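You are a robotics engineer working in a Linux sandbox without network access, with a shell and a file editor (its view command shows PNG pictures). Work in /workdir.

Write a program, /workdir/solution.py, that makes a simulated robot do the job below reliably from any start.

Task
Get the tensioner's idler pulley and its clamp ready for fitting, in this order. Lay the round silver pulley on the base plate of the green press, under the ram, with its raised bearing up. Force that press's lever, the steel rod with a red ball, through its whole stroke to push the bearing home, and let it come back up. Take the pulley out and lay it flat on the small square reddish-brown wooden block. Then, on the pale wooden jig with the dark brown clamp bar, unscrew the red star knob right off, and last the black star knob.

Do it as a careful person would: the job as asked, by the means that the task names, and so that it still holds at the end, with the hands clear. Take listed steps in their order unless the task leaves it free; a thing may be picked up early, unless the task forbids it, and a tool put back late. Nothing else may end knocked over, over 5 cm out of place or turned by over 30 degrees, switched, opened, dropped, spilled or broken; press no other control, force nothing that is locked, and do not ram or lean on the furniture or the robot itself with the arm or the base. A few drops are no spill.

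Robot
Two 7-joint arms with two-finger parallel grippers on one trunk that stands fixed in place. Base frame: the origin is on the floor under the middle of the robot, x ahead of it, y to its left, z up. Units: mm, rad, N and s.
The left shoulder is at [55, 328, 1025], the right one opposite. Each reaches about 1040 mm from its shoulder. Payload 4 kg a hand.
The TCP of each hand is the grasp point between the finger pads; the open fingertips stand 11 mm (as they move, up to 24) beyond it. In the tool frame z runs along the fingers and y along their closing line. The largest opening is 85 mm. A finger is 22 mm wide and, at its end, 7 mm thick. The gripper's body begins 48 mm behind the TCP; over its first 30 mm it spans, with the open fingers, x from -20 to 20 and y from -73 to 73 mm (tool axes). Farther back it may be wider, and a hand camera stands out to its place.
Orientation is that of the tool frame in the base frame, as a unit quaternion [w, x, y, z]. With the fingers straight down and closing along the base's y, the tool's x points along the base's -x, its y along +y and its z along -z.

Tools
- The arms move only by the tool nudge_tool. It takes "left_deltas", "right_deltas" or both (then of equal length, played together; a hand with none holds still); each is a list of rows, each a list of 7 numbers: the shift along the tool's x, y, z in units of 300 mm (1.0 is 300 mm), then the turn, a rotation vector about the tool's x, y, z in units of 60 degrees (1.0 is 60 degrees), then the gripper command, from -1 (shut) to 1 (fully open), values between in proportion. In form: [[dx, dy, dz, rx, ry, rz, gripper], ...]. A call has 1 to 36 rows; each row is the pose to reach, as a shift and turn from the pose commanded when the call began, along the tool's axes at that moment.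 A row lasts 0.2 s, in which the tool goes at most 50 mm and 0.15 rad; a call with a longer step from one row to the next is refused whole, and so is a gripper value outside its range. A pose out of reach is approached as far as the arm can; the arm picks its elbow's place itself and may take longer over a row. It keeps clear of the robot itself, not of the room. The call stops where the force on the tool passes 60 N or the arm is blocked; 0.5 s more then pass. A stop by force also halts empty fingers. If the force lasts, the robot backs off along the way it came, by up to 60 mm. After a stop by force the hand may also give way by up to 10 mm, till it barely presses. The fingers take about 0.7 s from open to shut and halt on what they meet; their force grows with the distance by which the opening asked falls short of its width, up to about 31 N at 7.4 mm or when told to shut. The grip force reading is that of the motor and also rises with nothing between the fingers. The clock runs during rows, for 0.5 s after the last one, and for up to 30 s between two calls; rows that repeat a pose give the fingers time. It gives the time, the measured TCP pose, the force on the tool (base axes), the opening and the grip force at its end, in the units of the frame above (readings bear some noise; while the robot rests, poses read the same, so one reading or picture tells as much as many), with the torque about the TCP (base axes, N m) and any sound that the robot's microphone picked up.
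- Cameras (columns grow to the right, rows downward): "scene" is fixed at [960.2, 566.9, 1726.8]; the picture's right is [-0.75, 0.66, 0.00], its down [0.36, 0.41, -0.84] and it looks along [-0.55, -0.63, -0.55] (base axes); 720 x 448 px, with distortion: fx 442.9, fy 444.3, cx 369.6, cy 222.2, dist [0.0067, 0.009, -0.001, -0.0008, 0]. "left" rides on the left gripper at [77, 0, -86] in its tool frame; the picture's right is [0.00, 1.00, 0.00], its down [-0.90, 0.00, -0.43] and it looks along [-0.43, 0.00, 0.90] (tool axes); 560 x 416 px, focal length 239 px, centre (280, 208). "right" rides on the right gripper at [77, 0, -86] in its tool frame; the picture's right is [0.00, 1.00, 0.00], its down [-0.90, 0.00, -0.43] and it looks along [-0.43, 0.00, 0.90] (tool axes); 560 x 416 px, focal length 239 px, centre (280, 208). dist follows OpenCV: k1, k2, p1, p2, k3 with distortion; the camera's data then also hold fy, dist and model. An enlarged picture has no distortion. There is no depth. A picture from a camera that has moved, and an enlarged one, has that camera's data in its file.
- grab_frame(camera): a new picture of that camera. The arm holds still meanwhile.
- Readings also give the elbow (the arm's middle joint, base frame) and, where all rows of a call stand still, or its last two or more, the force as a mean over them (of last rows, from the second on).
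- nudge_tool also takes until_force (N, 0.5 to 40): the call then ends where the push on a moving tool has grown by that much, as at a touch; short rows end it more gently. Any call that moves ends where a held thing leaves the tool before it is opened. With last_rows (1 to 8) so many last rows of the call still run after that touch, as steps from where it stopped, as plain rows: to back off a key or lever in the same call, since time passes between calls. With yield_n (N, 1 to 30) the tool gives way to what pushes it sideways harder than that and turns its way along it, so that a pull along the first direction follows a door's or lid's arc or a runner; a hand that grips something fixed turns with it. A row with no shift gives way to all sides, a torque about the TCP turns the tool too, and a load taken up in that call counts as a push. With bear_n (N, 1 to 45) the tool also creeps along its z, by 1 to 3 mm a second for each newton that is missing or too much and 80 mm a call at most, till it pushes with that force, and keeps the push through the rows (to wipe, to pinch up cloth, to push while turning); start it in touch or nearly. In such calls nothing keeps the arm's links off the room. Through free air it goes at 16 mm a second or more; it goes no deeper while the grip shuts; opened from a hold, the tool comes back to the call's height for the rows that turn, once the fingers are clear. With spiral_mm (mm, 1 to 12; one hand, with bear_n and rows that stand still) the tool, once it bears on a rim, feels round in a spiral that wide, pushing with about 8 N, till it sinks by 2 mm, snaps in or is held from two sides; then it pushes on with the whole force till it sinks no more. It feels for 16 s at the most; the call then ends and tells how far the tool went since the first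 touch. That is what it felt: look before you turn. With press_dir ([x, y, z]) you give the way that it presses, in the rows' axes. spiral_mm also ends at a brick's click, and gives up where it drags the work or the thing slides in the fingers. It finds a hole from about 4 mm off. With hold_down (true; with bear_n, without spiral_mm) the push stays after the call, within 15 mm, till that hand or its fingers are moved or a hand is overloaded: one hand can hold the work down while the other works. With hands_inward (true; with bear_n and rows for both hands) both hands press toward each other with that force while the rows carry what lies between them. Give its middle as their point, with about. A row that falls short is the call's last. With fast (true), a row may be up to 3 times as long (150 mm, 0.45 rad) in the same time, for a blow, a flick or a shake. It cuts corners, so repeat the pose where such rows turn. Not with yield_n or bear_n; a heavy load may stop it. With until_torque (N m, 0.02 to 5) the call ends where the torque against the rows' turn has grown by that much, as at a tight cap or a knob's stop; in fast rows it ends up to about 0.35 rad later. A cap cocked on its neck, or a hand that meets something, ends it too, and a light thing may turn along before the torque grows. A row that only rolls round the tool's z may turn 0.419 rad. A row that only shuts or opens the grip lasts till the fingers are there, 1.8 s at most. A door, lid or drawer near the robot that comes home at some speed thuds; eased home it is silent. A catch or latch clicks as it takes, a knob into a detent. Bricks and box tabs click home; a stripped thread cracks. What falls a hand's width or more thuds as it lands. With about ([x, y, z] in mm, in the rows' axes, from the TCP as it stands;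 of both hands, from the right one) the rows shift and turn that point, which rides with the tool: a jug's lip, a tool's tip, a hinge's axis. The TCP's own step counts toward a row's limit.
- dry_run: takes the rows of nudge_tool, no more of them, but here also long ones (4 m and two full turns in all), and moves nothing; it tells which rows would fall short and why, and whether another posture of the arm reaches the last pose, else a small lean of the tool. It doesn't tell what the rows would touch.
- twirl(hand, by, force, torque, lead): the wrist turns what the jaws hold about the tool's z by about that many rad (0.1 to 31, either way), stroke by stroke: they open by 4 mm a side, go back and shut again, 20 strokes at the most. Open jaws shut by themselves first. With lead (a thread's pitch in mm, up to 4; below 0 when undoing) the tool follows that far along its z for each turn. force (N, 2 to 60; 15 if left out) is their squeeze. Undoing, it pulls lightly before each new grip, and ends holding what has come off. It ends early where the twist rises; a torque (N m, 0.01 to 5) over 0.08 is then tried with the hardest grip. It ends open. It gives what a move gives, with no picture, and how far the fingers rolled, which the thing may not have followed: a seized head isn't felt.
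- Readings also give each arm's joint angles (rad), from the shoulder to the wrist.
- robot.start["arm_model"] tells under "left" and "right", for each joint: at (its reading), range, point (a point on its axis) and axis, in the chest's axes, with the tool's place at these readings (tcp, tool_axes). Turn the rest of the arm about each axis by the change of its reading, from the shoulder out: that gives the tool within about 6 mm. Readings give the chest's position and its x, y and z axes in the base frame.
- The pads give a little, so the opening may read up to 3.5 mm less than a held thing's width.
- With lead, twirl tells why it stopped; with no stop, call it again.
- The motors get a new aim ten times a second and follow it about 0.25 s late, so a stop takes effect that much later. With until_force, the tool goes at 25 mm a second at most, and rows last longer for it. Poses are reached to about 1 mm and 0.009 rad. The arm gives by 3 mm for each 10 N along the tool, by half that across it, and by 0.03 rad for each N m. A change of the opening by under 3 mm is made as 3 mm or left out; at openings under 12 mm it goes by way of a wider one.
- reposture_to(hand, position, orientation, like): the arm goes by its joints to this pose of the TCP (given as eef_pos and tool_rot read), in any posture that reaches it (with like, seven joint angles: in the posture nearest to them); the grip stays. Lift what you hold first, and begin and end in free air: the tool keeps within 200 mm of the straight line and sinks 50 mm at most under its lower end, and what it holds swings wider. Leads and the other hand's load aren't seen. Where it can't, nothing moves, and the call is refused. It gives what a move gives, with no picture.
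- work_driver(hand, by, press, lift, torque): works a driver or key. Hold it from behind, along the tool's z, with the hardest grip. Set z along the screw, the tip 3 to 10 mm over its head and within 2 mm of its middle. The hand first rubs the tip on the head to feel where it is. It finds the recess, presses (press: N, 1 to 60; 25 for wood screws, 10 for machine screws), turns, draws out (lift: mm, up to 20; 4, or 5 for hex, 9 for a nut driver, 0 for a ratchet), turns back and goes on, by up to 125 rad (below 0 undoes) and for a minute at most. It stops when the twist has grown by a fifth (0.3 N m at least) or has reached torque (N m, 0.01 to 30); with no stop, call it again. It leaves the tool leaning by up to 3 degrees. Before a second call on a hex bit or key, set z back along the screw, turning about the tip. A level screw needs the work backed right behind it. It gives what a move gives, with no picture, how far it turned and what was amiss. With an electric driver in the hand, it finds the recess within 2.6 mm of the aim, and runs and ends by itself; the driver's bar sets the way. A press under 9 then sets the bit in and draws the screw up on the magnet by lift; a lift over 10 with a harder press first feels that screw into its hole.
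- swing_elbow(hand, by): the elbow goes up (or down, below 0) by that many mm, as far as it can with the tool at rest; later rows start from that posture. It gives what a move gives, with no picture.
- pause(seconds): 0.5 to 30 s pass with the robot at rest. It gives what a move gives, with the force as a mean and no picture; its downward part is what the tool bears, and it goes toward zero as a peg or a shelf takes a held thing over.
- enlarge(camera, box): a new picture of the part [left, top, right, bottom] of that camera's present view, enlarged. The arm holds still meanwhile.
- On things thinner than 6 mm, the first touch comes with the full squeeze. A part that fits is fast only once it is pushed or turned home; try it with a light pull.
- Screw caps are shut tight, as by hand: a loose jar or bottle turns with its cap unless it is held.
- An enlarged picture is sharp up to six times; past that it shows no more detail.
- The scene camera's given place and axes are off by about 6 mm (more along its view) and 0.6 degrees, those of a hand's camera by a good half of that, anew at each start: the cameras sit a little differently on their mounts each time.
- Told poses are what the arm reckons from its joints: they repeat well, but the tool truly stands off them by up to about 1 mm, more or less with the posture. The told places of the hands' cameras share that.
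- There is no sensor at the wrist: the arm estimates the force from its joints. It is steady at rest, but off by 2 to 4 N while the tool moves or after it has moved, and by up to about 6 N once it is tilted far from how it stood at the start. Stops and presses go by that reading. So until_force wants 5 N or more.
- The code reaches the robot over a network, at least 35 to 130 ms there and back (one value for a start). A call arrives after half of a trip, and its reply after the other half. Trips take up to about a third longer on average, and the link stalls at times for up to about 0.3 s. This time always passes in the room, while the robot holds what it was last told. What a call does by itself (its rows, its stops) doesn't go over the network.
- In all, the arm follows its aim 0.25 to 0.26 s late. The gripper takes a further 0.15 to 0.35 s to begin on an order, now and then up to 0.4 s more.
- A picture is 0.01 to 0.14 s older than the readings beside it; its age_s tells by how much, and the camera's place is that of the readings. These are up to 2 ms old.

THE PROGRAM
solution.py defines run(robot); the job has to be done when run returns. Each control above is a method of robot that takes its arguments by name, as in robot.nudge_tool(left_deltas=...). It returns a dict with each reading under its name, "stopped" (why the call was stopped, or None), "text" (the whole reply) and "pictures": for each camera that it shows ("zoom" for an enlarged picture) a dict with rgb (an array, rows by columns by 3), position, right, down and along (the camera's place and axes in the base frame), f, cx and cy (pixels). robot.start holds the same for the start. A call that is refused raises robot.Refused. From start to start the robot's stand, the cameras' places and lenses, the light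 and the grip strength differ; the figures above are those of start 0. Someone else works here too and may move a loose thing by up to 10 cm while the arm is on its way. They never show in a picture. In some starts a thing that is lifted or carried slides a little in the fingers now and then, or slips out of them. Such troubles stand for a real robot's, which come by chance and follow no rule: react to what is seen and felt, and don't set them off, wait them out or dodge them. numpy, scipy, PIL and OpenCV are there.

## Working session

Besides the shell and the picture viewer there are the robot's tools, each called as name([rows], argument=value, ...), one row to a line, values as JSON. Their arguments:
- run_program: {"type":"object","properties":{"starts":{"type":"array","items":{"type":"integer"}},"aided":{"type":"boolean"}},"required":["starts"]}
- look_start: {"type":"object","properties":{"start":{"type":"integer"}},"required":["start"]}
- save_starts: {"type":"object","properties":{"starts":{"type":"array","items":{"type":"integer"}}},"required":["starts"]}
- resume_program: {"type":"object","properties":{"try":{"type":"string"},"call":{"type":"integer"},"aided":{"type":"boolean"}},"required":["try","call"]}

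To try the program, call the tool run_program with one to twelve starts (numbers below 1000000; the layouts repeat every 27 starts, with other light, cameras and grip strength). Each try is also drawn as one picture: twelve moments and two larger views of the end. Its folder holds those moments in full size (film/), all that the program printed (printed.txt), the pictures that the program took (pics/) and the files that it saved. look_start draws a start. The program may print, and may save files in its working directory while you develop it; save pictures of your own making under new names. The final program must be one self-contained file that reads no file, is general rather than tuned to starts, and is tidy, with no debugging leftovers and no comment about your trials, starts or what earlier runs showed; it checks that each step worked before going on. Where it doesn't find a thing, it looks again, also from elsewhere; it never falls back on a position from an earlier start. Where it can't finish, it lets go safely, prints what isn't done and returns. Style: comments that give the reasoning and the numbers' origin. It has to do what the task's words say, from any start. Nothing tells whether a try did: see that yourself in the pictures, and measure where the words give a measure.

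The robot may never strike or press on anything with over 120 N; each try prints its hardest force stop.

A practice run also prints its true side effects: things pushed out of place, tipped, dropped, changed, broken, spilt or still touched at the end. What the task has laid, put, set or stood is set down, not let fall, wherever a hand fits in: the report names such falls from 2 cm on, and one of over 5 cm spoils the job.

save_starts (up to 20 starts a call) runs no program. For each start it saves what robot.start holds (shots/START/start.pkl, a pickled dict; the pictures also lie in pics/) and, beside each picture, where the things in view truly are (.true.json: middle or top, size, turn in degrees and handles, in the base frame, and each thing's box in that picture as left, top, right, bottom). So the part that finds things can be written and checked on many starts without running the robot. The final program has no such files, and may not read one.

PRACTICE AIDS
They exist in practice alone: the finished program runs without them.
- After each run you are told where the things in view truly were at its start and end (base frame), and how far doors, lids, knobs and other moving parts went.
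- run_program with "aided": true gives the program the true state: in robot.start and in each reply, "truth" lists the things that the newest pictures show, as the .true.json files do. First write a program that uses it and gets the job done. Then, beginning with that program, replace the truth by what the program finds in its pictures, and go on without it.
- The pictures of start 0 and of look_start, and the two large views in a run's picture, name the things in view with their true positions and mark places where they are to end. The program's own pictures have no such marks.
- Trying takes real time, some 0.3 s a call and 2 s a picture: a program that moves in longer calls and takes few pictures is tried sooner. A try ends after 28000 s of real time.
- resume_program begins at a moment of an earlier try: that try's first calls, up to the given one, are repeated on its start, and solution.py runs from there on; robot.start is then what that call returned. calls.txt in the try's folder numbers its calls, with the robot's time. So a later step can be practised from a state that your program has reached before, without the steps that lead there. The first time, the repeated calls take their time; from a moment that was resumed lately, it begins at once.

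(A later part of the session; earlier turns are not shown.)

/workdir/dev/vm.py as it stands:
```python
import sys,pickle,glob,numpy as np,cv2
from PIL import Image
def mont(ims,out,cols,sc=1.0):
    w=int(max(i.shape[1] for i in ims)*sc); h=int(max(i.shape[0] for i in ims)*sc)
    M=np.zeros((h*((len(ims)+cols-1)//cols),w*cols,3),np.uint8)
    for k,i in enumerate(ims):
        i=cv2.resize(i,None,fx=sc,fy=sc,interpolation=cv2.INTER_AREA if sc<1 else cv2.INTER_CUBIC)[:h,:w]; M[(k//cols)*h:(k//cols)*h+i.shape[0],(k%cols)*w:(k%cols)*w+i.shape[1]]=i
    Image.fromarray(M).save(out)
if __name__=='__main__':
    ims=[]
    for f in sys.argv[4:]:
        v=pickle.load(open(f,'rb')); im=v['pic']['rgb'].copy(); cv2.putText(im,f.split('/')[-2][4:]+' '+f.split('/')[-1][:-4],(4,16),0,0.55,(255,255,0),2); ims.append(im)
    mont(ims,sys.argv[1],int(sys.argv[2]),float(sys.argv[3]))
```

run_program(starts=[54,55,56,57,58,59,60,61,62,63,64,78])

```text
start 54: the program ran to its end; ended at 834 s after 236 calls; force stops 0; side effects: none; picture: runs/034_start54/film.png
truly, at the start (base frame, mm): idler pulley middle [570.0, -75.0, 911.0], turned 0.0 degrees; arbor press anvil top [730.0, -60.0, 940.0], turned 180.0 degrees; arbor press lever middle [680.0, -129.0, 1191.0], turned to -0.0 degrees (shut 0.0, open 115.0); cherry foot block middle [590.0, 60.0, 912.0], turned 0.0 degrees; clamping jig middle [420.0, 160.0, 920.0], turned 90.0 degrees; vise handle middle [390.0, -306.0, 950.0], turned to 0.0 degrees (shut 0.0, open 4080.0); vise jaw middle [390.0, -211.0, 963.0], slid to 0.0 (shut 0.0, open 68.0); steel flat bar middle [350.0, 360.0, 904.0], turned 0.0 degrees; star knob middle [420.0, 206.0, 941.0], turned 90.0 degrees; mill file middle [450.0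, 440.0, 911.0], turned 0.0 degrees; jig clamp bar middle [420.0, 160.0, 923.0], turned 90.0 degrees; star knob middle [420.0, 116.0, 941.0], turned 90.0 degrees; pulley bearing middle [570.0, -75.0, 926.0], slid to 0.0 (shut 0.0, open 10.0)
truly, at the end (base frame, mm): idler pulley middle [589.0, 58.0, 936.0], turned -19.0 degrees; arbor press anvil top [730.0, -60.0, 940.0], turned 180.0 degrees; arbor press lever middle [680.0, -129.0, 1191.0], turned to -0.0 degrees (shut 0.0, open 115.0); cherry foot block middle [590.0, 60.0, 912.0], turned 0.0 degrees; clamping jig middle [420.0, 158.0, 920.0], turned 93.0 degrees; vise handle middle [390.0, -306.0, 950.0], turned to 0.0 degrees (shut 0.0, open 4080.0); mill file middle [450.0, 440.0, 911.0], turned 0.0 degrees; steel flat bar middle [350.0, 360.0, 904.0], turned 0.0 degrees; vise jaw middle [390.0, -211.0, 963.0], slid to 0.0 (shut 0.0, open 68.0); star knob middle [506.0, 205.0, 913.0], turned -10.0 degrees; jig clamp bar middle [420.0, 158.0, 923.0], turned 93.0 degrees; star knob middle [512.0, 113.0, 913.0], turned -17.0 degrees; pulley bearing middle [589.0, 58.0, 941.0], slid to 10.0 (shut 0.0, open 10.0); arbor press ram middle [730.0, -60.0, 1117.0], slid to 0.0 (shut 0.0, open 40.0)
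truly, parts that move: arbor press lever turns from 0 (shut) to 115 (open) degrees: -0 at the start, -0 to 109.1 on the way, -0 at the end; vise handle turns from 0 (shut) to 4080 (open) degrees: 0 at the start, 0 to 0 on the way, 0 at the end; vise jaw slides from 0 (shut) to 68 (open) mm: 0 at the start, 0 to 0 on the way, 0 at the end; pulley bearing slides from 0 (shut) to 10 (open) mm: 0 at the start, 0 to 10 on the way, 10 at the end; arbor press ram slides from 0 (shut) to 40 (open) mm: -0 at the start, -0 to 38.1 on the way, 0 at the end; island bench top left drawer slides from 0 (shut) to 370 (open) mm: 0 at the start, 0 to 0 on the way, 0 at the end; rivet press ram slides from 0 (shut) to 32 (open) mm: -0 at the start, -0 to -0 on the way, -0 at the end; rivet press lever turns from 0 (shut) to 92 (open) degrees: -0 at the start, -0 to -0 on the way, -0 at the end
Done.

start 55: the program ran to its end; ended at 817 s after 241 calls; force stops 0; side effects: none; picture: runs/034_start55/film.png
truly, at the start (base frame, mm): idler pulley middle [520.0, -175.0, 911.0], turned 0.0 degrees; arbor press anvil top [680.0, -160.0, 940.0], turned 180.0 degrees; arbor press lever middle [630.0, -229.0, 1191.0], turned to -0.0 degrees (shut 0.0, open 115.0); cherry foot block middle [540.0, -40.0, 912.0], turned 0.0 degrees; clamping jig middle [370.0, 60.0, 920.0], turned 90.0 degrees; vise jaw middle [340.0, -311.0, 963.0], slid to 0.0 (shut 0.0, open 68.0); vise handle middle [340.0, -406.0, 950.0], turned to 0.0 degrees (shut 0.0, open 4080.0); mill file middle [400.0, 340.0, 911.0], turned 0.0 degrees; steel flat bar middle [300.0, 260.0, 904.0], turned 0.0 degrees; star knob middle [370.0, 106.0, 941.0], turned 90.0 degrees; pulley bearing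 middle [520.0, -175.0, 926.0], slid to 0.0 (shut 0.0, open 10.0); jig clamp bar middle [370.0, 60.0, 923.0], turned 90.0 degrees; arbor press ram middle [680.0, -160.0, 1117.0], slid to -0.0 (shut 0.0, open 40.0); star knob middle [370.0, 16.0, 941.0], turned 90.0 degrees
truly, at the end (base frame, mm): idler pulley middle [539.0, -41.0, 936.0], turned -14.0 degrees; arbor press anvil top [680.0, -160.0, 940.0], turned 180.0 degrees; arbor press lever middle [630.0, -229.0, 1191.0], turned to -0.0 degrees (shut 0.0, open 115.0); cherry foot block middle [540.0, -40.0, 912.0], turned 0.0 degrees; clamping jig middle [369.0, 60.0, 920.0], turned 89.0 degrees; vise handle middle [340.0, -406.0, 950.0], turned to 0.0 degrees (shut 0.0, open 4080.0); vise jaw middle [340.0, -311.0, 963.0], slid to 0.0 (shut 0.0, open 68.0); mill file middle [400.0, 340.0, 911.0], turned 0.0 degrees; arbor press ram middle [680.0, -160.0, 1117.0], slid to 0.0 (shut 0.0, open 40.0); steel flat bar middle [300.0, 260.0, 904.0], turned 0.0 degrees; star knob middle [460.0, 107.0, 913.0], turned -40.0 degrees; pulley bearing middle [539.0, -41.0, 941.0], slid to 10.0 (shut 0.0, open 10.0)
truly, parts that move: arbor press lever turns from 0 (shut) to 115 (open) degrees: -0 at the start, -0 to 109.2 on the way, -0 at the end; vise jaw slides from 0 (shut) to 68 (open) mm: 0 at the start, 0 to 0 on the way, 0 at the end; vise handle turns from 0 (shut) to 4080 (open) degrees: 0 at the start, 0 to 0 on the way, 0 at the end; pulley bearing slides from 0 (shut) to 10 (open) mm: 0 at the start, 0 to 10 on the way, 10 at the end; arbor press ram slides from 0 (shut) to 40 (open) mm: -0 at the start, -0 to 38.1 on the way, 0 at the end; island bench top left drawer slides from 0 (shut) to 370 (open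) mm: 0 at the start, 0 to 0 on the way, 0 at the end; copper rivet slides from 0 (shut) to 5 (open) mm: 0 at the start, 0 to 0 on the way, 0 at the end; rivet press ram slides from 0 (shut) to 32 (open) mm: -0 at the start, -0 to -0 on the way, -0 at the end
Done.

start 56: the program ran to its end; ended at 850 s after 244 calls; force stops 0; side effects: none; picture: runs/034_start56/film.png
truly, at the start (base frame, mm): idler pulley middle [570.0, -25.0, 911.0], turned 0.0 degrees; arbor press anvil top [730.0, -10.0, 940.0], turned 180.0 degrees; arbor press lever middle [680.0, -79.0, 1191.0], turned to -0.0 degrees (shut 0.0, open 115.0); cherry foot block middle [590.0, 110.0, 912.0], turned 0.0 degrees; clamping jig middle [420.0, 210.0, 920.0], turned 90.0 degrees; vise handle middle [390.0, -256.0, 950.0], turned to 0.0 degrees (shut 0.0, open 4080.0); star knob middle [420.0, 256.0, 941.0], turned 90.0 degrees; steel flat bar middle [350.0, 410.0, 904.0], turned 0.0 degrees; vise jaw middle [390.0, -161.0, 963.0], slid to 0.0 (shut 0.0, open 68.0); jig clamp bar middle [420.0, 210.0, 923.0], turned 90.0 degrees; star knob middle [420.0, 166.0, 941.0], turned 90.0 degrees; mill file middle [450.0, 490.0, 911.0], turned 0.0 degrees; pulley bearing middle [570.0, -25.0, 926.0], slid to 0.0 (shut 0.0, open 10.0)
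truly, at the end (base frame, mm): idler pulley middle [589.0, 110.0, 936.0], turned -12.0 degrees; arbor press anvil top [730.0, -10.0, 940.0], turned 180.0 degrees; arbor press lever middle [680.0, -79.0, 1191.0], turned to -0.0 degrees (shut 0.0, open 115.0); cherry foot block middle [590.0, 110.0, 912.0], turned 0.0 degrees; clamping jig middle [422.0, 211.0, 920.0], turned 90.0 degrees; mill file middle [450.0, 490.0, 911.0], turned 0.0 degrees; vise handle middle [390.0, -256.0, 950.0], turned to 0.0 degrees (shut 0.0, open 4080.0); steel flat bar middle [350.0, 410.0, 904.0], turned 0.0 degrees; star knob middle [512.0, 254.0, 913.0], turned -20.0 degrees; jig clamp bar middle [422.0, 211.0, 923.0], turned 90.0 degrees; vise jaw middle [390.0, -161.0, 963.0], slid to 0.0 (shut 0.0, open 68.0); star knob middle [509.0, 169.0, 913.0], turned 6.0 degrees; pulley bearing middle [589.0, 110.0, 941.0], slid to 10.0 (shut 0.0, open 10.0)
truly, parts that move: arbor press lever turns from 0 (shut) to 115 (open) degrees: -0 at the start, -0 to 109.2 on the way, -0 at the end; vise handle turns from 0 (shut) to 4080 (open) degrees: 0 at the start, 0 to 0 on the way, 0 at the end; vise jaw slides from 0 (shut) to 68 (open) mm: 0 at the start, 0 to 0 on the way, 0 at the end; pulley bearing slides from 0 (shut) to 10 (open) mm: 0 at the start, 0 to 10 on the way, 10 at the end; arbor press ram slides from 0 (shut) to 40 (open) mm: -0 at the start, -0 to 38.1 on the way, 0 at the end; island bench top left drawer slides from 0 (shut) to 370 (open) mm: 0 at the start, 0 to 0 on the way, 0 at the end; rivet press ram slides from 0 (shut) to 32 (open) mm: -0 at the start, -0 to -0 on the way, -0 at the end; rivet press lever turns from 0 (shut) to 92 (open) degrees: -0 at the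 start, -0 to -0 on the way, -0 at the end
Done.

start 57: the program ran to its end; ended at 804 s after 215 calls; force stops 0; side effects: none; picture: runs/034_start57/film.png
truly, at the start (base frame, mm): idler pulley middle [570.0, -75.0, 911.0], turned 0.0 degrees; arbor press anvil top [730.0, -60.0, 940.0], turned 180.0 degrees; arbor press lever middle [680.0, -129.0, 1191.0], turned to -0.0 degrees (shut 0.0, open 115.0); cherry foot block middle [590.0, 60.0, 912.0], turned 0.0 degrees; clamping jig middle [420.0, 160.0, 920.0], turned 90.0 degrees; vise handle middle [390.0, -306.0, 950.0], turned to 0.0 degrees (shut 0.0, open 4080.0); vise jaw middle [390.0, -211.0, 963.0], slid to 0.0 (shut 0.0, open 68.0); steel flat bar middle [350.0, 360.0, 904.0], turned 0.0 degrees; star knob middle [420.0, 206.0, 941.0], turned 90.0 degrees; mill file middle [450.0, 440.0, 911.0], turned 0.0 degrees; jig clamp bar middle [420.0, 160.0, 923.0], turned 90.0 degrees; star knob middle [420.0, 116.0, 941.0], turned 90.0 degrees; pulley bearing middle [570.0, -75.0, 926.0], slid to 0.0 (shut 0.0, open 10.0)
truly, at the end (base frame, mm): idler pulley middle [589.0, 59.0, 936.0], turned -20.0 degrees; arbor press anvil top [730.0, -60.0, 940.0], turned 180.0 degrees; arbor press lever middle [680.0, -129.0, 1191.0], turned to -0.0 degrees (shut 0.0, open 115.0); cherry foot block middle [590.0, 60.0, 912.0], turned 0.0 degrees; clamping jig middle [422.0, 160.0, 920.0], turned 91.0 degrees; vise handle middle [390.0, -306.0, 950.0], turned to 0.0 degrees (shut 0.0, open 4080.0); mill file middle [450.0, 440.0, 911.0], turned 0.0 degrees; steel flat bar middle [350.0, 360.0, 904.0], turned 0.0 degrees; vise jaw middle [390.0, -211.0, 963.0], slid to 0.0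 (shut 0.0, open 68.0); star knob middle [511.0, 204.0, 913.0], turned 1.0 degrees; jig clamp bar middle [422.0, 160.0, 923.0], turned 91.0 degrees; star knob middle [514.0, 113.0, 913.0], turned -29.0 degrees; pulley bearing middle [589.0, 59.0, 941.0], slid to 10.0 (shut 0.0, open 10.0); arbor press ram middle [730.0, -60.0, 1117.0], slid to 0.0 (shut 0.0, open 40.0)
truly, parts that move: arbor press lever turns from 0 (shut) to 115 (open) degrees: -0 at the start, -0 to 109.2 on the way, -0 at the end; vise handle turns from 0 (shut) to 4080 (open) degrees: 0 at the start, 0 to 0 on the way, 0 at the end; vise jaw slides from 0 (shut) to 68 (open) mm: 0 at the start, 0 to 0 on the way, 0 at the end; pulley bearing slides from 0 (shut) to 10 (open) mm: 0 at the start, 0 to 10 on the way, 10 at the end; arbor press ram slides from 0 (shut) to 40 (open) mm: -0 at the start, -0 to 38.1 on the way, 0 at the end; island bench top left drawer slides from 0 (shut) to 370 (open) mm: 0 at the start, 0 to 0 on the way, 0 at the end; copper rivet slides from 0 (shut) to 5 (open) mm: 0 at the start, 0 to 0 on the way, 0 at the end; rivet press ram slides from 0 (shut) to 32 (open) mm: -0 at the start, -0 to -0 on the way, -0 at the end
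Done.

start 58: the program ran to its end; ended at 801 s after 221 calls; force stops 0; side effects: none; picture: runs/034_start58/film.png
truly, at the start (base frame, mm): idler pulley middle [520.0, -175.0, 911.0], turned 0.0 degrees; arbor press anvil top [680.0, -160.0, 940.0], turned 180.0 degrees; arbor press lever middle [630.0, -229.0, 1191.0], turned to -0.0 degrees (shut 0.0, open 115.0); cherry foot block middle [540.0, -40.0, 912.0], turned 0.0 degrees; clamping jig middle [370.0, 60.0, 920.0], turned 90.0 degrees; vise jaw middle [340.0, -311.0, 963.0], slid to 0.0 (shut 0.0, open 68.0); vise handle middle [340.0, -406.0, 950.0], turned to 0.0 degrees (shut 0.0, open 4080.0); mill file middle [400.0, 340.0, 911.0], turned 0.0 degrees; steel flat bar middle [300.0, 260.0, 904.0], turned 0.0 degrees; star knob middle [370.0, 106.0, 941.0], turned 90.0 degrees; pulley bearing middle [520.0, -175.0, 926.0], slid to 0.0 (shut 0.0, open 10.0); jig clamp bar middle [370.0, 60.0, 923.0], turned 90.0 degrees; arbor press ram middle [680.0, -160.0, 1117.0], slid to -0.0 (shut 0.0, open 40.0); star knob middle [370.0, 16.0, 941.0], turned 90.0 degrees
truly, at the end (base frame, mm): idler pulley middle [541.0, -40.0, 936.0], turned -13.0 degrees; arbor press anvil top [680.0, -160.0, 940.0], turned 180.0 degrees; arbor press lever middle [630.0, -229.0, 1191.0], turned to -0.0 degrees (shut 0.0, open 115.0); cherry foot block middle [540.0, -40.0, 912.0], turned 0.0 degrees; clamping jig middle [370.0, 60.0, 920.0], turned 90.0 degrees; vise handle middle [340.0, -406.0, 950.0], turned to 0.0 degrees (shut 0.0, open 4080.0); vise jaw middle [340.0, -311.0, 963.0], slid to 0.0 (shut 0.0, open 68.0); mill file middle [400.0, 340.0, 911.0], turned 0.0 degrees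; arbor press ram middle [680.0, -160.0, 1117.0], slid to 0.0 (shut 0.0, open 40.0); steel flat bar middle [300.0, 260.0, 904.0], turned 0.0 degrees; star knob middle [462.0, 107.0, 913.0], turned -43.0 degrees
truly, parts that move: arbor press lever turns from 0 (shut) to 115 (open) degrees: -0 at the start, -0 to 109.3 on the way, -0 at the end; vise jaw slides from 0 (shut) to 68 (open) mm: 0 at the start, 0 to 0 on the way, 0 at the end; vise handle turns from 0 (shut) to 4080 (open) degrees: 0 at the start, 0 to 0 on the way, 0 at the end; pulley bearing slides from 0 (shut) to 10 (open) mm: 0 at the start, 0 to 10 on the way, 10 at the end; arbor press ram slides from 0 (shut) to 40 (open) mm: -0 at the start, -0 to 38.1 on the way, 0 at the end; island bench top left drawer slides from 0 (shut) to 370 (open) mm: 0 at the start, 0 to 0 on the way, 0 at the end; rivet press ram slides from 0 (shut) to 32 (open) mm: -0 at the start, -0 to -0 on the way, -0 at the end; rivet press lever turns from 0 (shut) to 92 (open) degrees: -0 at the start, -0 to -0 on the way, -0 at the end
Done.

start 59: the program ran to its end; ended at 807 s after 215 calls; force stops 0; side effects: none; picture: runs/034_start59/film.png
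truly, at the start (base frame, mm): idler pulley middle [570.0, -25.0, 911.0], turned 0.0 degrees; arbor press anvil top [730.0, -10.0, 940.0], turned 180.0 degrees; arbor press lever middle [680.0, -79.0, 1191.0], turned to -0.0 degrees (shut 0.0, open 115.0); cherry foot block middle [590.0, 110.0, 912.0], turned 0.0 degrees; clamping jig middle [420.0, 210.0, 920.0], turned 90.0 degrees; vise handle middle [390.0, -256.0, 950.0], turned to 0.0 degrees (shut 0.0, open 4080.0); star knob middle [420.0, 256.0, 941.0], turned 90.0 degrees; steel flat bar middle [350.0, 410.0, 904.0], turned 0.0 degrees; vise jaw middle [390.0, -161.0, 963.0], slid to 0.0 (shut 0.0, open 68.0); jig clamp bar middle [420.0, 210.0, 923.0], turned 90.0 degrees; star knob middle [420.0, 166.0, 941.0], turned 90.0 degrees; mill file middle [450.0, 490.0, 911.0], turned 0.0 degrees; pulley bearing middle [570.0, -25.0, 926.0], slid to 0.0 (shut 0.0, open 10.0)
truly, at the end (base frame, mm): idler pulley middle [591.0, 108.0, 936.0], turned -13.0 degrees; arbor press anvil top [730.0, -10.0, 940.0], turned 180.0 degrees; arbor press lever middle [680.0, -79.0, 1191.0], turned to -0.0 degrees (shut 0.0, open 115.0); cherry foot block middle [590.0, 110.0, 912.0], turned 0.0 degrees; clamping jig middle [422.0, 210.0, 920.0], turned 90.0 degrees; mill file middle [450.0, 490.0, 911.0], turned 0.0 degrees; vise handle middle [390.0, -256.0, 950.0], turned to 0.0 degrees (shut 0.0, open 4080.0); steel flat bar middle [350.0, 410.0, 904.0], turned 0.0 degrees; star knob middle [512.0, 257.0, 913.0], turned -20.0 degrees; jig clamp bar middle [422.0, 210.0, 923.0], turned 90.0 degrees; vise jaw middle [390.0, -161.0, 963.0], slid to 0.0 (shut 0.0, open 68.0); star knob middle [515.0, 165.0, 913.0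], turned -23.0 degrees; pulley bearing middle [591.0, 108.0, 941.0], slid to 10.0 (shut 0.0, open 10.0)
truly, parts that move: arbor press lever turns from 0 (shut) to 115 (open) degrees: -0 at the start, -0 to 109.2 on the way, -0 at the end; vise handle turns from 0 (shut) to 4080 (open) degrees: 0 at the start, 0 to 0 on the way, 0 at the end; vise jaw slides from 0 (shut) to 68 (open) mm: 0 at the start, 0 to 0 on the way, 0 at the end; pulley bearing slides from 0 (shut) to 10 (open) mm: 0 at the start, 0 to 10 on the way, 10 at the end; arbor press ram slides from 0 (shut) to 40 (open) mm: -0 at the start, -0 to 38.1 on the way, 0 at the end; island bench top left drawer slides from 0 (shut) to 370 (open) mm: 0 at the start, 0 to 0 on the way, 0 at the end; rivet press lever turns from 0 (shut) to 92 (open) degrees: -0 at the start, -0 to -0 on the way, -0 at the end; island bench middle left drawer slides from 0 (shut) to 370 (open) mm: 0 at the start, 0 to 0 on the way, 0 at the end
Done.

start 60: the program ran to its end; ended at 800 s after 208 calls; force stops 0; side effects: none; picture: runs/034_start60/film.png
truly, at the start (base frame, mm): idler pulley middle [520.0, -175.0, 911.0], turned 0.0 degrees; arbor press anvil top [680.0, -160.0, 940.0], turned 180.0 degrees; arbor press lever middle [630.0, -229.0, 1191.0], turned to -0.0 degrees (shut 0.0, open 115.0); cherry foot block middle [540.0, -40.0, 912.0], turned 0.0 degrees; clamping jig middle [370.0, 60.0, 920.0], turned 90.0 degrees; vise jaw middle [340.0, -311.0, 963.0], slid to 0.0 (shut 0.0, open 68.0); vise handle middle [340.0, -406.0, 950.0], turned to 0.0 degrees (shut 0.0, open 4080.0); mill file middle [400.0, 340.0, 911.0], turned 0.0 degrees; steel flat bar middle [300.0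, 260.0, 904.0], turned 0.0 degrees; star knob middle [370.0, 106.0, 941.0], turned 90.0 degrees; pulley bearing middle [520.0, -175.0, 926.0], slid to 0.0 (shut 0.0, open 10.0); jig clamp bar middle [370.0, 60.0, 923.0], turned 90.0 degrees; arbor press ram middle [680.0, -160.0, 1117.0], slid to -0.0 (shut 0.0, open 40.0); star knob middle [370.0, 16.0, 941.0], turned 90.0 degrees
truly, at the end (base frame, mm): idler pulley middle [541.0, -42.0, 936.0], turned -13.0 degrees; arbor press anvil top [680.0, -160.0, 940.0], turned 180.0 degrees; arbor press lever middle [630.0, -229.0, 1191.0], turned to -0.0 degrees (shut 0.0, open 115.0); cherry foot block middle [540.0, -40.0, 912.0], turned 0.0 degrees; clamping jig middle [370.0, 60.0, 920.0], turned 90.0 degrees; vise handle middle [340.0, -406.0, 950.0], turned to 0.0 degrees (shut 0.0, open 4080.0); vise jaw middle [340.0, -311.0, 963.0], slid to 0.0 (shut 0.0, open 68.0); mill file middle [400.0, 340.0, 911.0], turned 0.0 degrees; arbor press ram middle [680.0, -160.0, 1117.0], slid to 0.0 (shut 0.0, open 40.0); steel flat bar middle [300.0, 260.0, 904.0], turned 0.0 degrees; star knob middle [462.0, 105.0, 913.0], turned -49.0 degrees; pulley bearing middle [541.0, -42.0, 941.0], slid to 10.0 (shut 0.0, open 10.0)
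truly, parts that move: arbor press lever turns from 0 (shut) to 115 (open) degrees: -0 at the start, -0 to 109.2 on the way, -0 at the end; vise jaw slides from 0 (shut) to 68 (open) mm: 0 at the start, 0 to 0 on the way, 0 at the end; vise handle turns from 0 (shut) to 4080 (open) degrees: 0 at the start, 0 to 0 on the way, 0 at the end; pulley bearing slides from 0 (shut) to 10 (open) mm: 0 at the start, 0 to 10 on the way, 10 at the end; arbor press ram slides from 0 (shut) to 40 (open) mm: -0 at the start, -0 to 38.1 on the way, 0 at the end; island bench top left drawer slides from 0 (shut) to 370 (open) mm: 0 at the start, 0 to 0 on the way, 0 at the end; copper rivet slides from 0 (shut) to 5 (open) mm: 0 at the start, 0 to 0 on the way, 0 at the end; rivet press ram slides from 0 (shut) to 32 (open) mm: -0 at the start, -0 to -0 on the way, -0 at the end
Done.

start 61: the program ran to its end; ended at 818 s after 218 calls; force stops 0; side effects: none; picture: runs/034_start61/film.png
truly, at the start (base frame, mm): idler pulley middle [570.0, -25.0, 911.0], turned 0.0 degrees; arbor press anvil top [730.0, -10.0, 940.0], turned 180.0 degrees; arbor press lever middle [680.0, -79.0, 1191.0], turned to -0.0 degrees (shut 0.0, open 115.0); cherry foot block middle [590.0, 110.0, 912.0], turned 0.0 degrees; clamping jig middle [420.0, 210.0, 920.0], turned 90.0 degrees; vise handle middle [390.0, -256.0, 950.0], turned to 0.0 degrees (shut 0.0, open 4080.0); star knob middle [420.0, 256.0, 941.0], turned 90.0 degrees; steel flat bar middle [350.0, 410.0, 904.0], turned 0.0 degrees; vise jaw middle [390.0, -161.0, 963.0], slid to 0.0 (shut 0.0, open 68.0); jig clamp bar middle [420.0, 210.0, 923.0], turned 90.0 degrees; star knob middle [420.0, 166.0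, 941.0], turned 90.0 degrees; mill file middle [450.0, 490.0, 911.0], turned 0.0 degrees; pulley bearing middle [570.0, -25.0, 926.0], slid to 0.0 (shut 0.0, open 10.0)
truly, at the end (base frame, mm): idler pulley middle [590.0, 108.0, 936.0], turned -13.0 degrees; arbor press anvil top [730.0, -10.0, 940.0], turned 180.0 degrees; arbor press lever middle [680.0, -79.0, 1191.0], turned to -0.0 degrees (shut 0.0, open 115.0); cherry foot block middle [590.0, 110.0, 912.0], turned 0.0 degrees; clamping jig middle [421.0, 210.0, 920.0], turned 91.0 degrees; mill file middle [450.0, 490.0, 911.0], turned 0.0 degrees; vise handle middle [390.0, -256.0, 950.0], turned to 0.0 degrees (shut 0.0, open 4080.0); steel flat bar middle [350.0, 410.0, 904.0], turned 0.0 degrees; star knob middle [512.0, 253.0, 913.0], turned -13.0 degrees; jig clamp bar middle [421.0, 210.0, 923.0], turned 91.0 degrees; vise jaw middle [390.0, -161.0, 963.0], slid to 0.0 (shut 0.0, open 68.0); star knob middle [514.0, 162.0, 913.0], turned -23.0 degrees; pulley bearing middle [590.0, 108.0, 941.0], slid to 10.0 (shut 0.0, open 10.0)
truly, parts that move: arbor press lever turns from 0 (shut) to 115 (open) degrees: -0 at the start, -0 to 109.2 on the way, -0 at the end; vise handle turns from 0 (shut) to 4080 (open) degrees: 0 at the start, 0 to 0 on the way, 0 at the end; vise jaw slides from 0 (shut) to 68 (open) mm: 0 at the start, 0 to 0 on the way, 0 at the end; pulley bearing slides from 0 (shut) to 10 (open) mm: 0 at the start, 0 to 10 on the way, 10 at the end; arbor press ram slides from 0 (shut) to 40 (open) mm: -0 at the start, -0 to 38.1 on the way, 0 at the end; island bench top left drawer slides from 0 (shut) to 370 (open) mm: 0 at the start, 0 to 0 on the way, 0 at the end; rivet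 press ram slides from 0 (shut) to 32 (open) mm: -0 at the start, -0 to -0 on the way, -0 at the end; rivet press lever turns from 0 (shut) to 92 (open) degrees: -0 at the start, -0 to -0 on the way, -0 at the end
Done.

start 62: the program ran to its end; ended at 823 s after 226 calls; force stops 0; side effects: none; picture: runs/034_start62/film.png
truly, at the start (base frame, mm): idler pulley middle [520.0, -175.0, 911.0], turned 0.0 degrees; arbor press anvil top [680.0, -160.0, 940.0], turned 180.0 degrees; arbor press lever middle [630.0, -229.0, 1191.0], turned to -0.0 degrees (shut 0.0, open 115.0); cherry foot block middle [540.0, -40.0, 912.0], turned 0.0 degrees; clamping jig middle [370.0, 60.0, 920.0], turned 90.0 degrees; vise jaw middle [340.0, -311.0, 963.0], slid to 0.0 (shut 0.0, open 68.0); vise handle middle [340.0, -406.0, 950.0], turned to 0.0 degrees (shut 0.0, open 4080.0); mill file middle [400.0, 340.0, 911.0], turned 0.0 degrees; steel flat bar middle [300.0, 260.0, 904.0], turned 0.0 degrees; star knob middle [370.0, 106.0, 941.0], turned 90.0 degrees; pulley bearing middle [520.0, -175.0, 926.0], slid to 0.0 (shut 0.0, open 10.0); jig clamp bar middle [370.0, 60.0, 923.0], turned 90.0 degrees; arbor press ram middle [680.0, -160.0, 1117.0], slid to -0.0 (shut 0.0, open 40.0); star knob middle [370.0, 16.0, 941.0], turned 90.0 degrees
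truly, at the end (base frame, mm): idler pulley middle [541.0, -41.0, 936.0], turned -13.0 degrees; arbor press anvil top [680.0, -160.0, 940.0], turned 180.0 degrees; arbor press lever middle [630.0, -229.0, 1191.0], turned to -0.0 degrees (shut 0.0, open 115.0); cherry foot block middle [540.0, -40.0, 912.0], turned 0.0 degrees; clamping jig middle [370.0, 60.0, 920.0], turned 89.0 degrees; vise handle middle [340.0, -406.0, 950.0], turned to 0.0 degrees (shut 0.0, open 4080.0); vise jaw middle [340.0, -311.0, 963.0], slid to 0.0 (shut 0.0, open 68.0); mill file middle [400.0, 340.0, 911.0], turned 0.0 degrees; arbor press ram middle [680.0, -160.0, 1117.0], slid to 0.0 (shut 0.0, open 40.0); steel flat bar middle [300.0, 260.0, 904.0], turned 0.0 degrees; star knob middle [461.0, 108.0, 913.0], turned -14.0 degrees
truly, parts that move: arbor press lever turns from 0 (shut) to 115 (open) degrees: -0 at the start, -0 to 109.2 on the way, -0 at the end; vise jaw slides from 0 (shut) to 68 (open) mm: 0 at the start, 0 to 0 on the way, 0 at the end; vise handle turns from 0 (shut) to 4080 (open) degrees: 0 at the start, 0 to 0 on the way, 0 at the end; pulley bearing slides from 0 (shut) to 10 (open) mm: 0 at the start, 0 to 10 on the way, 10 at the end; arbor press ram slides from 0 (shut) to 40 (open) mm: -0 at the start, -0 to 38.1 on the way, 0 at the end; island bench top left drawer slides from 0 (shut) to 370 (open) mm: 0 at the start, 0 to 0 on the way, 0 at the end; copper rivet slides from 0 (shut) to 5 (open) mm: 0 at the start, 0 to 0 on the way, 0 at the end; rivet press ram slides from 0 (shut) to 32 (open) mm: -0 at the start, -0 to -0 on the way, -0 at the end
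Done.

start 63: the program ran to its end; ended at 824 s after 208 calls; force stops 0; side effects: none; picture: runs/034_start63/film.png
truly, at the start (base frame, mm): idler pulley middle [570.0, -25.0, 911.0], turned 0.0 degrees; arbor press anvil top [730.0, -10.0, 940.0], turned 180.0 degrees; arbor press lever middle [680.0, -79.0, 1191.0], turned to -0.0 degrees (shut 0.0, open 115.0); cherry foot block middle [590.0, 110.0, 912.0], turned 0.0 degrees; clamping jig middle [420.0, 210.0, 920.0], turned 90.0 degrees; vise handle middle [390.0, -256.0, 950.0], turned to 0.0 degrees (shut 0.0, open 4080.0); star knob middle [420.0, 256.0, 941.0], turned 90.0 degrees; steel flat bar middle [350.0, 410.0, 904.0], turned 0.0 degrees; vise jaw middle [390.0, -161.0, 963.0], slid to 0.0 (shut 0.0, open 68.0); jig clamp bar middle [420.0, 210.0, 923.0], turned 90.0 degrees; star knob middle [420.0, 166.0, 941.0], turned 90.0 degrees; mill file middle [450.0, 490.0, 911.0], turned 0.0 degrees; pulley bearing middle [570.0, -25.0, 926.0], slid to 0.0 (shut 0.0, open 10.0)
truly, at the end (base frame, mm): idler pulley middle [590.0, 111.0, 936.0], turned -13.0 degrees; arbor press anvil top [730.0, -10.0, 940.0], turned 180.0 degrees; arbor press lever middle [680.0, -79.0, 1191.0], turned to -0.0 degrees (shut 0.0, open 115.0); cherry foot block middle [590.0, 110.0, 912.0], turned 0.0 degrees; clamping jig middle [423.0, 211.0, 920.0], turned 89.0 degrees; mill file middle [450.0, 490.0, 911.0], turned 0.0 degrees; steel flat bar middle [350.0, 410.0, 904.0], turned 0.0 degrees; vise handle middle [390.0, -256.0, 950.0], turned to 0.0 degrees (shut 0.0, open 4080.0); star knob middle [514.0, 254.0, 913.0], turned -3.0 degrees; jig clamp bar middle [423.0, 211.0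, 923.0], turned 89.0 degrees; vise jaw middle [390.0, -161.0, 963.0], slid to 0.0 (shut 0.0, open 68.0); star knob middle [515.0, 163.0, 913.0], turned -25.0 degrees; pulley bearing middle [590.0, 111.0, 941.0], slid to 10.0 (shut 0.0, open 10.0)
truly, parts that move: arbor press lever turns from 0 (shut) to 115 (open) degrees: -0 at the start, -0 to 109.2 on the way, -0 at the end; vise handle turns from 0 (shut) to 4080 (open) degrees: 0 at the start, 0 to 0 on the way, 0 at the end; vise jaw slides from 0 (shut) to 68 (open) mm: 0 at the start, 0 to 0 on the way, 0 at the end; pulley bearing slides from 0 (shut) to 10 (open) mm: 0 at the start, 0 to 10 on the way, 10 at the end; arbor press ram slides from 0 (shut) to 40 (open) mm: -0 at the start, -0 to 38.1 on the way, 0 at the end; island bench top left drawer slides from 0 (shut) to 370 (open) mm: 0 at the start, 0 to 0 on the way, 0 at the end; rivet press ram slides from 0 (shut) to 32 (open) mm: -0 at the start, -0 to -0 on the way, -0 at the end; island bench middle left drawer slides from 0 (shut) to 370 (open) mm: 0 at the start, 0 to 0 on the way, 0 at the end
Done.

start 64: the program ran to its end; ended at 793 s after 207 calls; force stops 0; side effects: none; picture: runs/034_start64/film.png
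truly, at the start (base frame, mm): idler pulley middle [570.0, -25.0, 911.0], turned 0.0 degrees; arbor press anvil top [730.0, -10.0, 940.0], turned 180.0 degrees; arbor press lever middle [680.0, -79.0, 1191.0], turned to -0.0 degrees (shut 0.0, open 115.0); cherry foot block middle [590.0, 110.0, 912.0], turned 0.0 degrees; clamping jig middle [420.0, 210.0, 920.0], turned 90.0 degrees; vise handle middle [390.0, -256.0, 950.0], turned to 0.0 degrees (shut 0.0, open 4080.0); star knob middle [420.0, 256.0, 941.0], turned 90.0 degrees; steel flat bar middle [350.0, 410.0, 904.0], turned 0.0 degrees; vise jaw middle [390.0, -161.0, 963.0], slid to 0.0 (shut 0.0, open 68.0); jig clamp bar middle [420.0, 210.0, 923.0], turned 90.0 degrees; star knob middle [420.0, 166.0, 941.0], turned 90.0 degrees; mill file middle [450.0, 490.0, 911.0], turned 0.0 degrees; pulley bearing middle [570.0, -25.0, 926.0], slid to 0.0 (shut 0.0, open 10.0)
truly, at the end (base frame, mm): idler pulley middle [590.0, 109.0, 936.0], turned -12.0 degrees; arbor press anvil top [730.0, -10.0, 940.0], turned 180.0 degrees; arbor press lever middle [680.0, -79.0, 1191.0], turned to -0.0 degrees (shut 0.0, open 115.0); cherry foot block middle [590.0, 110.0, 912.0], turned 0.0 degrees; clamping jig middle [421.0, 210.0, 920.0], turned 90.0 degrees; mill file middle [450.0, 490.0, 911.0], turned 0.0 degrees; vise handle middle [390.0, -256.0, 950.0], turned to 0.0 degrees (shut 0.0, open 4080.0); steel flat bar middle [350.0, 410.0, 904.0], turned 0.0 degrees; star knob middle [511.0, 257.0, 913.0], turned -45.0 degrees; jig clamp bar middle [421.0, 210.0, 923.0], turned 90.0 degrees; vise jaw middle [390.0, -161.0, 963.0], slid to 0.0 (shut 0.0, open 68.0); star knob middle [513.0, 167.0, 913.0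], turned -17.0 degrees; pulley bearing middle [590.0, 109.0, 941.0], slid to 10.0 (shut 0.0, open 10.0)
truly, parts that move: arbor press lever turns from 0 (shut) to 115 (open) degrees: -0 at the start, -0 to 109.2 on the way, -0 at the end; vise handle turns from 0 (shut) to 4080 (open) degrees: 0 at the start, 0 to 0 on the way, 0 at the end; vise jaw slides from 0 (shut) to 68 (open) mm: 0 at the start, 0 to 0 on the way, 0 at the end; pulley bearing slides from 0 (shut) to 10 (open) mm: 0 at the start, 0 to 10 on the way, 10 at the end; arbor press ram slides from 0 (shut) to 40 (open) mm: -0 at the start, -0 to 38.1 on the way, 0 at the end; island bench top left drawer slides from 0 (shut) to 370 (open) mm: 0 at the start, 0 to 0 on the way, 0 at the end; rivet press ram slides from 0 (shut) to 32 (open) mm: -0 at the start, -0 to -0 on the way, -0 at the end; rivet press lever turns from 0 (shut) to 92 (open) degrees: -0 at the start, -0 to -0 on the way, -0 at the end
Done.

start 78: the program ran to its end; ended at 838 s after 226 calls; force stops 0; side effects: none; picture: runs/034_start78/film.png
truly, at the start (base frame, mm): idler pulley middle [620.0, -75.0, 911.0], turned 0.0 degrees; arbor press anvil top [780.0, -60.0, 940.0], turned 180.0 degrees; arbor press lever middle [730.0, -129.0, 1191.0], turned to -0.0 degrees (shut 0.0, open 115.0); cherry foot block middle [640.0, 60.0, 912.0], turned 0.0 degrees; clamping jig middle [470.0, 160.0, 920.0], turned 90.0 degrees; vise handle middle [440.0, -306.0, 950.0], turned to 0.0 degrees (shut 0.0, open 4080.0); vise jaw middle [440.0, -211.0, 963.0], slid to 0.0 (shut 0.0, open 68.0); steel flat bar middle [400.0, 360.0, 904.0], turned 0.0 degrees; star knob middle [470.0, 206.0, 941.0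], turned 90.0 degrees; mill file middle [500.0, 440.0, 911.0], turned 0.0 degrees; jig clamp bar middle [470.0, 160.0, 923.0], turned 90.0 degrees; star knob middle [470.0, 116.0, 941.0], turned 90.0 degrees; pulley bearing middle [620.0, -75.0, 926.0], slid to 0.0 (shut 0.0, open 10.0)
truly, at the end (base frame, mm): idler pulley middle [641.0, 58.0, 936.0], turned -1.0 degrees; arbor press anvil top [780.0, -60.0, 940.0], turned 180.0 degrees; arbor press lever middle [730.0, -129.0, 1191.0], turned to -0.0 degrees (shut 0.0, open 115.0); cherry foot block middle [640.0, 60.0, 912.0], turned 0.0 degrees; clamping jig middle [472.0, 160.0, 920.0], turned 91.0 degrees; vise handle middle [440.0, -306.0, 950.0], turned to 0.0 degrees (shut 0.0, open 4080.0); mill file middle [500.0, 440.0, 911.0], turned 0.0 degrees; steel flat bar middle [400.0, 360.0, 904.0], turned 0.0 degrees; vise jaw middle [440.0, -211.0, 963.0], slid to 0.0 (shut 0.0, open 68.0); star knob middle [561.0, 208.0, 913.0], turned 24.0 degrees; jig clamp bar middle [473.0, 160.0, 923.0], turned 91.0 degrees; star knob middle [560.0, 116.0, 913.0], turned -25.0 degrees
truly, parts that move: arbor press lever turns from 0 (shut) to 115 (open) degrees: -0 at the start, -0 to 109.2 on the way, -0 at the end; vise handle turns from 0 (shut) to 4080 (open) degrees: 0 at the start, 0 to 0 on the way, 0 at the end; vise jaw slides from 0 (shut) to 68 (open) mm: 0 at the start, 0 to 0 on the way, 0 at the end; pulley bearing slides from 0 (shut) to 10 (open) mm: 0 at the start, 0 to 10 on the way, 10 at the end; arbor press ram slides from 0 (shut) to 40 (open) mm: -0 at the start, -0 to 38.1 on the way, 0 at the end; island bench top left drawer slides from 0 (shut) to 370 (open) mm: 0 at the start, 0 to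 0 on the way, 0 at the end; copper rivet slides from 0 (shut) to 5 (open) mm: 0 at the start, 0 to 0 on the way, 0 at the end; rivet press ram slides from 0 (shut) to 32 (open) mm: -0 at the start, -0 to -0 on the way, -0 at the end
Done.
```

```bash
cd /workdir && ls runs/034_start55/film | tail -4; ls runs/034_start55/pics | tail -4; sed -n '20,23p' runs/034_start55/calls.txt | cut -c1-220; for d in runs/034_start*; do echo "$d slips=$(grep -c 'left the tool' $d/calls.txt) off=$(grep -c 'come off' $d/calls.txt) refused=$(grep -ci 'refus' $d/calls.txt) printed=$(cat $d/printed.txt | tr '\n' ' ')"; done; grep -c 'left the tool' runs/033_start50/calls.txt
python - <<'EOF'
import glob,cv2,numpy as np,json,sys
sys.path.insert(0,'dev')
from vm import mont
from PIL import Image
ims=[]
for s in (54,55,56,57,58,59,60,61,62,63,64,78):
    f=sorted(glob.glob(f'runs/034_start{s}/pics/*left*.png'))[-1]; im=np.array(Image.open(f).convert('RGB'))[0:230,250:560].copy()
    cv2.putText(im,str(s),(4,220),0,0.6,(255,255,0),2); ims.append(im)
mont(ims,'pics/m0.png',4,1.15)
EOF
```

```text
08_412s.png
09_522s.png
10_673s.png
11_817s.png
279_left.json
279_left.png
284_left.json
284_left.png
20 45.4 s grab_frame
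21 47.3 s nudge_tool
22 49.3 s nudge_tool
23 51.1 s nudge_tool
runs/034_start54 slips=0 off=0 refused=0 printed=Done. 
runs/034_start55 slips=0 off=0 refused=0 printed=Done. 
runs/034_start56 slips=0 off=0 refused=0 printed=Done. 
runs/034_start57 slips=0 off=0 refused=0 printed=Done. 
runs/034_start58 slips=0 off=0 refused=0 printed=Done. 
runs/034_start59 slips=0 off=0 refused=0 printed=Done. 
runs/034_start60 slips=0 off=0 refused=0 printed=Done. 
runs/034_start61 slips=0 off=0 refused=0 printed=Done. 
runs/034_start62 slips=0 off=0 refused=0 printed=Done. 
runs/034_start63 slips=0 off=0 refused=0 printed=Done. 
runs/034_start64 slips=0 off=0 refused=0 printed=Done. 
runs/034_start78 slips=0 off=0 refused=0 printed=Done. 
0
```

View /workdir/pics/m0.png

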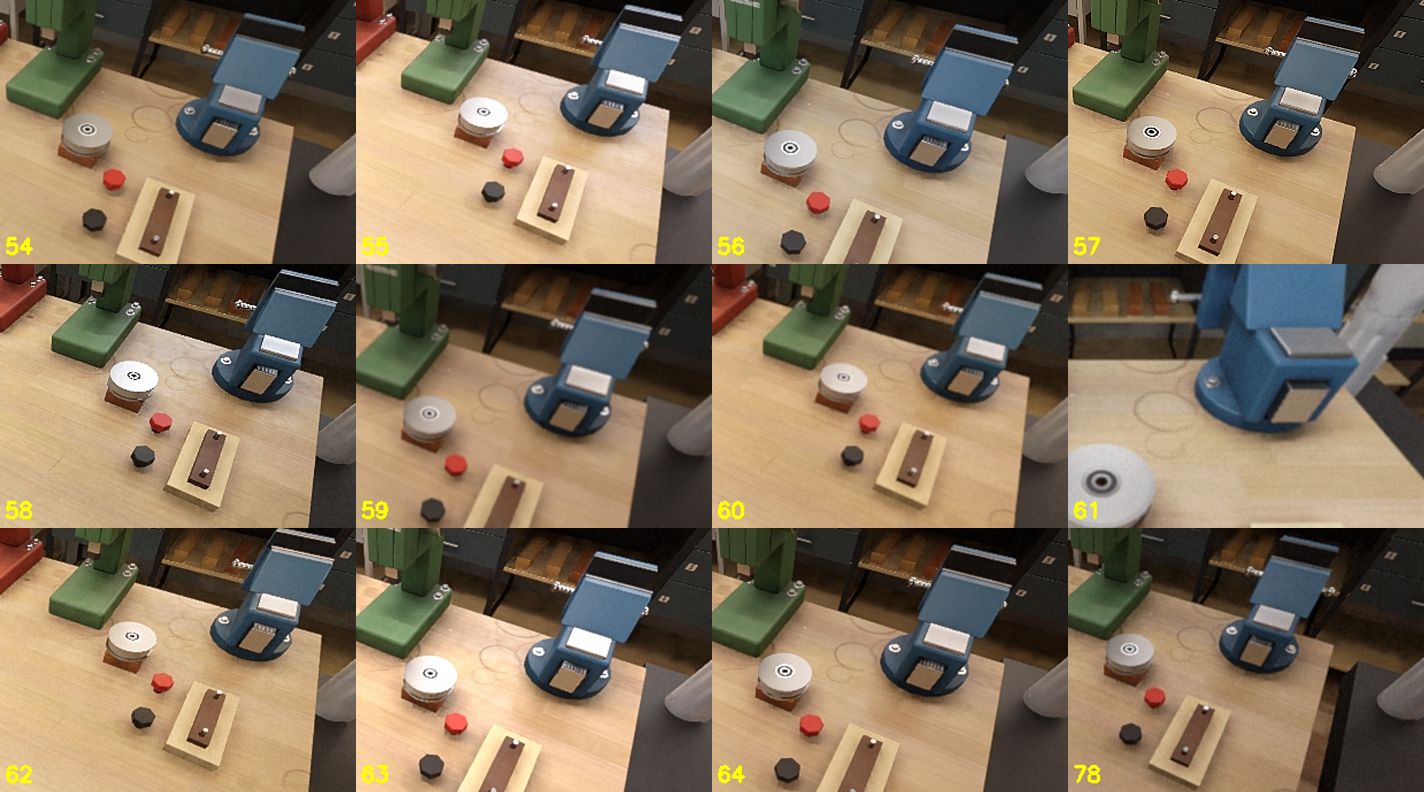

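```bash
cd /workdir && python - <<'EOF'
import glob,os
for d in ['runs/033_start49','runs/033_start50']+sorted(glob.glob('runs/034_start*')):
    seq=''.join(os.path.basename(f).split('_')[1][0] for f in sorted(glob.glob(d+'/pics/*.png')) if not os.path.basename(f).startswith('000'))
    calls=[l.split() for l in open(d+'/calls.txt') if l[0].isdigit()]
    k=[i for i,c in enumerate(calls) if c[-1]=='twirl']
    print(d[5:],seq,'twirls',len(k))
EOF
md5sum solution.py solution_v1.py runs/034_start54/solution.py
```

```text
033_start49 slllllllllrlrllllllrrrrllll twirls 16
033_start50 slllllllllllrlrllllllrrrrlllll twirls 16
034_start54 slllllllrlrlllllrrrrrllllll twirls 16
034_start55 slllllllrlrlllllllrrrrrlllll twirls 16
034_start56 slllllllrlrlllllrrrrrrllllll twirls 16
034_start57 slllllllrlrlllllrrrrlllll twirls 16
034_start58 slllllllllrlrlllllrrrrllll twirls 16
034_start59 slllllllrlrlllllrrrrlllll twirls 16
034_start60 slllllllrlrlllllrrrrllll twirls 16
034_start61 slllllllrlrlllllrrrrllllll twirls 16
034_start62 sllllllllrlrlllllrrrrrlllll twirls 16
034_start63 slllllllrlrlllllrrrrllll twirls 16
034_start64 slllllllrlrlllllrrrrllll twirls 16
034_start78 sllllllllllrlrlllllrrrrlllll twirls 16
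7498dcdd058d4836489bc16bb131905c  solution.py
7498dcdd058d4836489bc16bb131905c  solution_v1.py
7498dcdd058d4836489bc16bb131905c  runs/034_start54/solution.py
```

```bash
cd /workdir && python - <<'EOF'
import glob,cv2,numpy as np,sys,os
sys.path.insert(0,'dev')
from vm import mont
from PIL import Image
ims=[]
for s,a in ((58,3),(62,3),(78,3),(55,8)):
    fs=[f for f in sorted(glob.glob(f'runs/034_start{s}/pics/*left*.png')) if not os.path.basename(f).startswith('000')]
    for f in fs[a:a+6]:
        im=np.array(Image.open(f).convert('RGB'))[20:320,100:460].copy(); cv2.putText(im,'%d:%s'%(s,os.path.basename(f)[:3]),(4,24),0,0.9,(255,255,0),2); ims.append(im)
mont(ims,'pics/m0.png',6,0.66)
EOF
for s in 54 58 62 78; do echo "$s: $(grep '^[0-9]' runs/034_start$s/calls.txt | sed -n '7,48p' | awk '{printf "%s%s ", ($4=="grab_frame"?"L":""), int($2)}')"; done; for s in 54 55; do echo "$s: $(grep '^[0-9]' runs/034_start$s/calls.txt | sed -n '58,100p' | awk '{printf "%s%s ", ($4=="grab_frame"?"L":""), int($2)}')"; done
```

```text
54: L22 26 L26 28 30 31 33 36 39 40 42 L42 43 L43 45 47 49 50 52 54 55 57 L58 62 63 76 81 82 L82 85 86 L87 92 94 96 98 99 101 102 104 111 113 
58: L23 26 L26 28 30 32 33 35 37 38 40 L40 43 L43 45 47 48 50 53 55 57 59 L59 60 L61 62 64 66 68 69 72 73 75 L75 80 82 96 99 L99 101 104 L104 
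62: L24 28 L28 31 L31 33 35 37 39 42 45 46 48 L48 49 L50 52 54 56 57 58 61 62 64 L65 69 71 85 88 L88 91 92 L92 100 102 103 105 107 109 110 111 113 
78: L23 26 L26 28 L29 31 33 35 36 37 40 41 43 L43 45 L45 47 49 51 52 56 59 60 62 L62 65 L65 68 70 72 73 75 77 79 82 L82 86 87 95 100 L100 103 
54: 130 L130 132 134 136 137 140 143 144 146 L146 149 150 158 161 L161 162 163 165 167 171 L171 173 175 176 179 181 183 184 187 L187 189 191 193 195 197 198 201 L201 206 208 236 237 
55: 138 L138 140 142 144 145 148 149 150 152 154 L154 155 L155 157 159 160 161 162 163 165 166 168 L168 171 172 180 184 L184 185 186 188 190 194 L194 196 198 200 202 204 205 209 L209 
```

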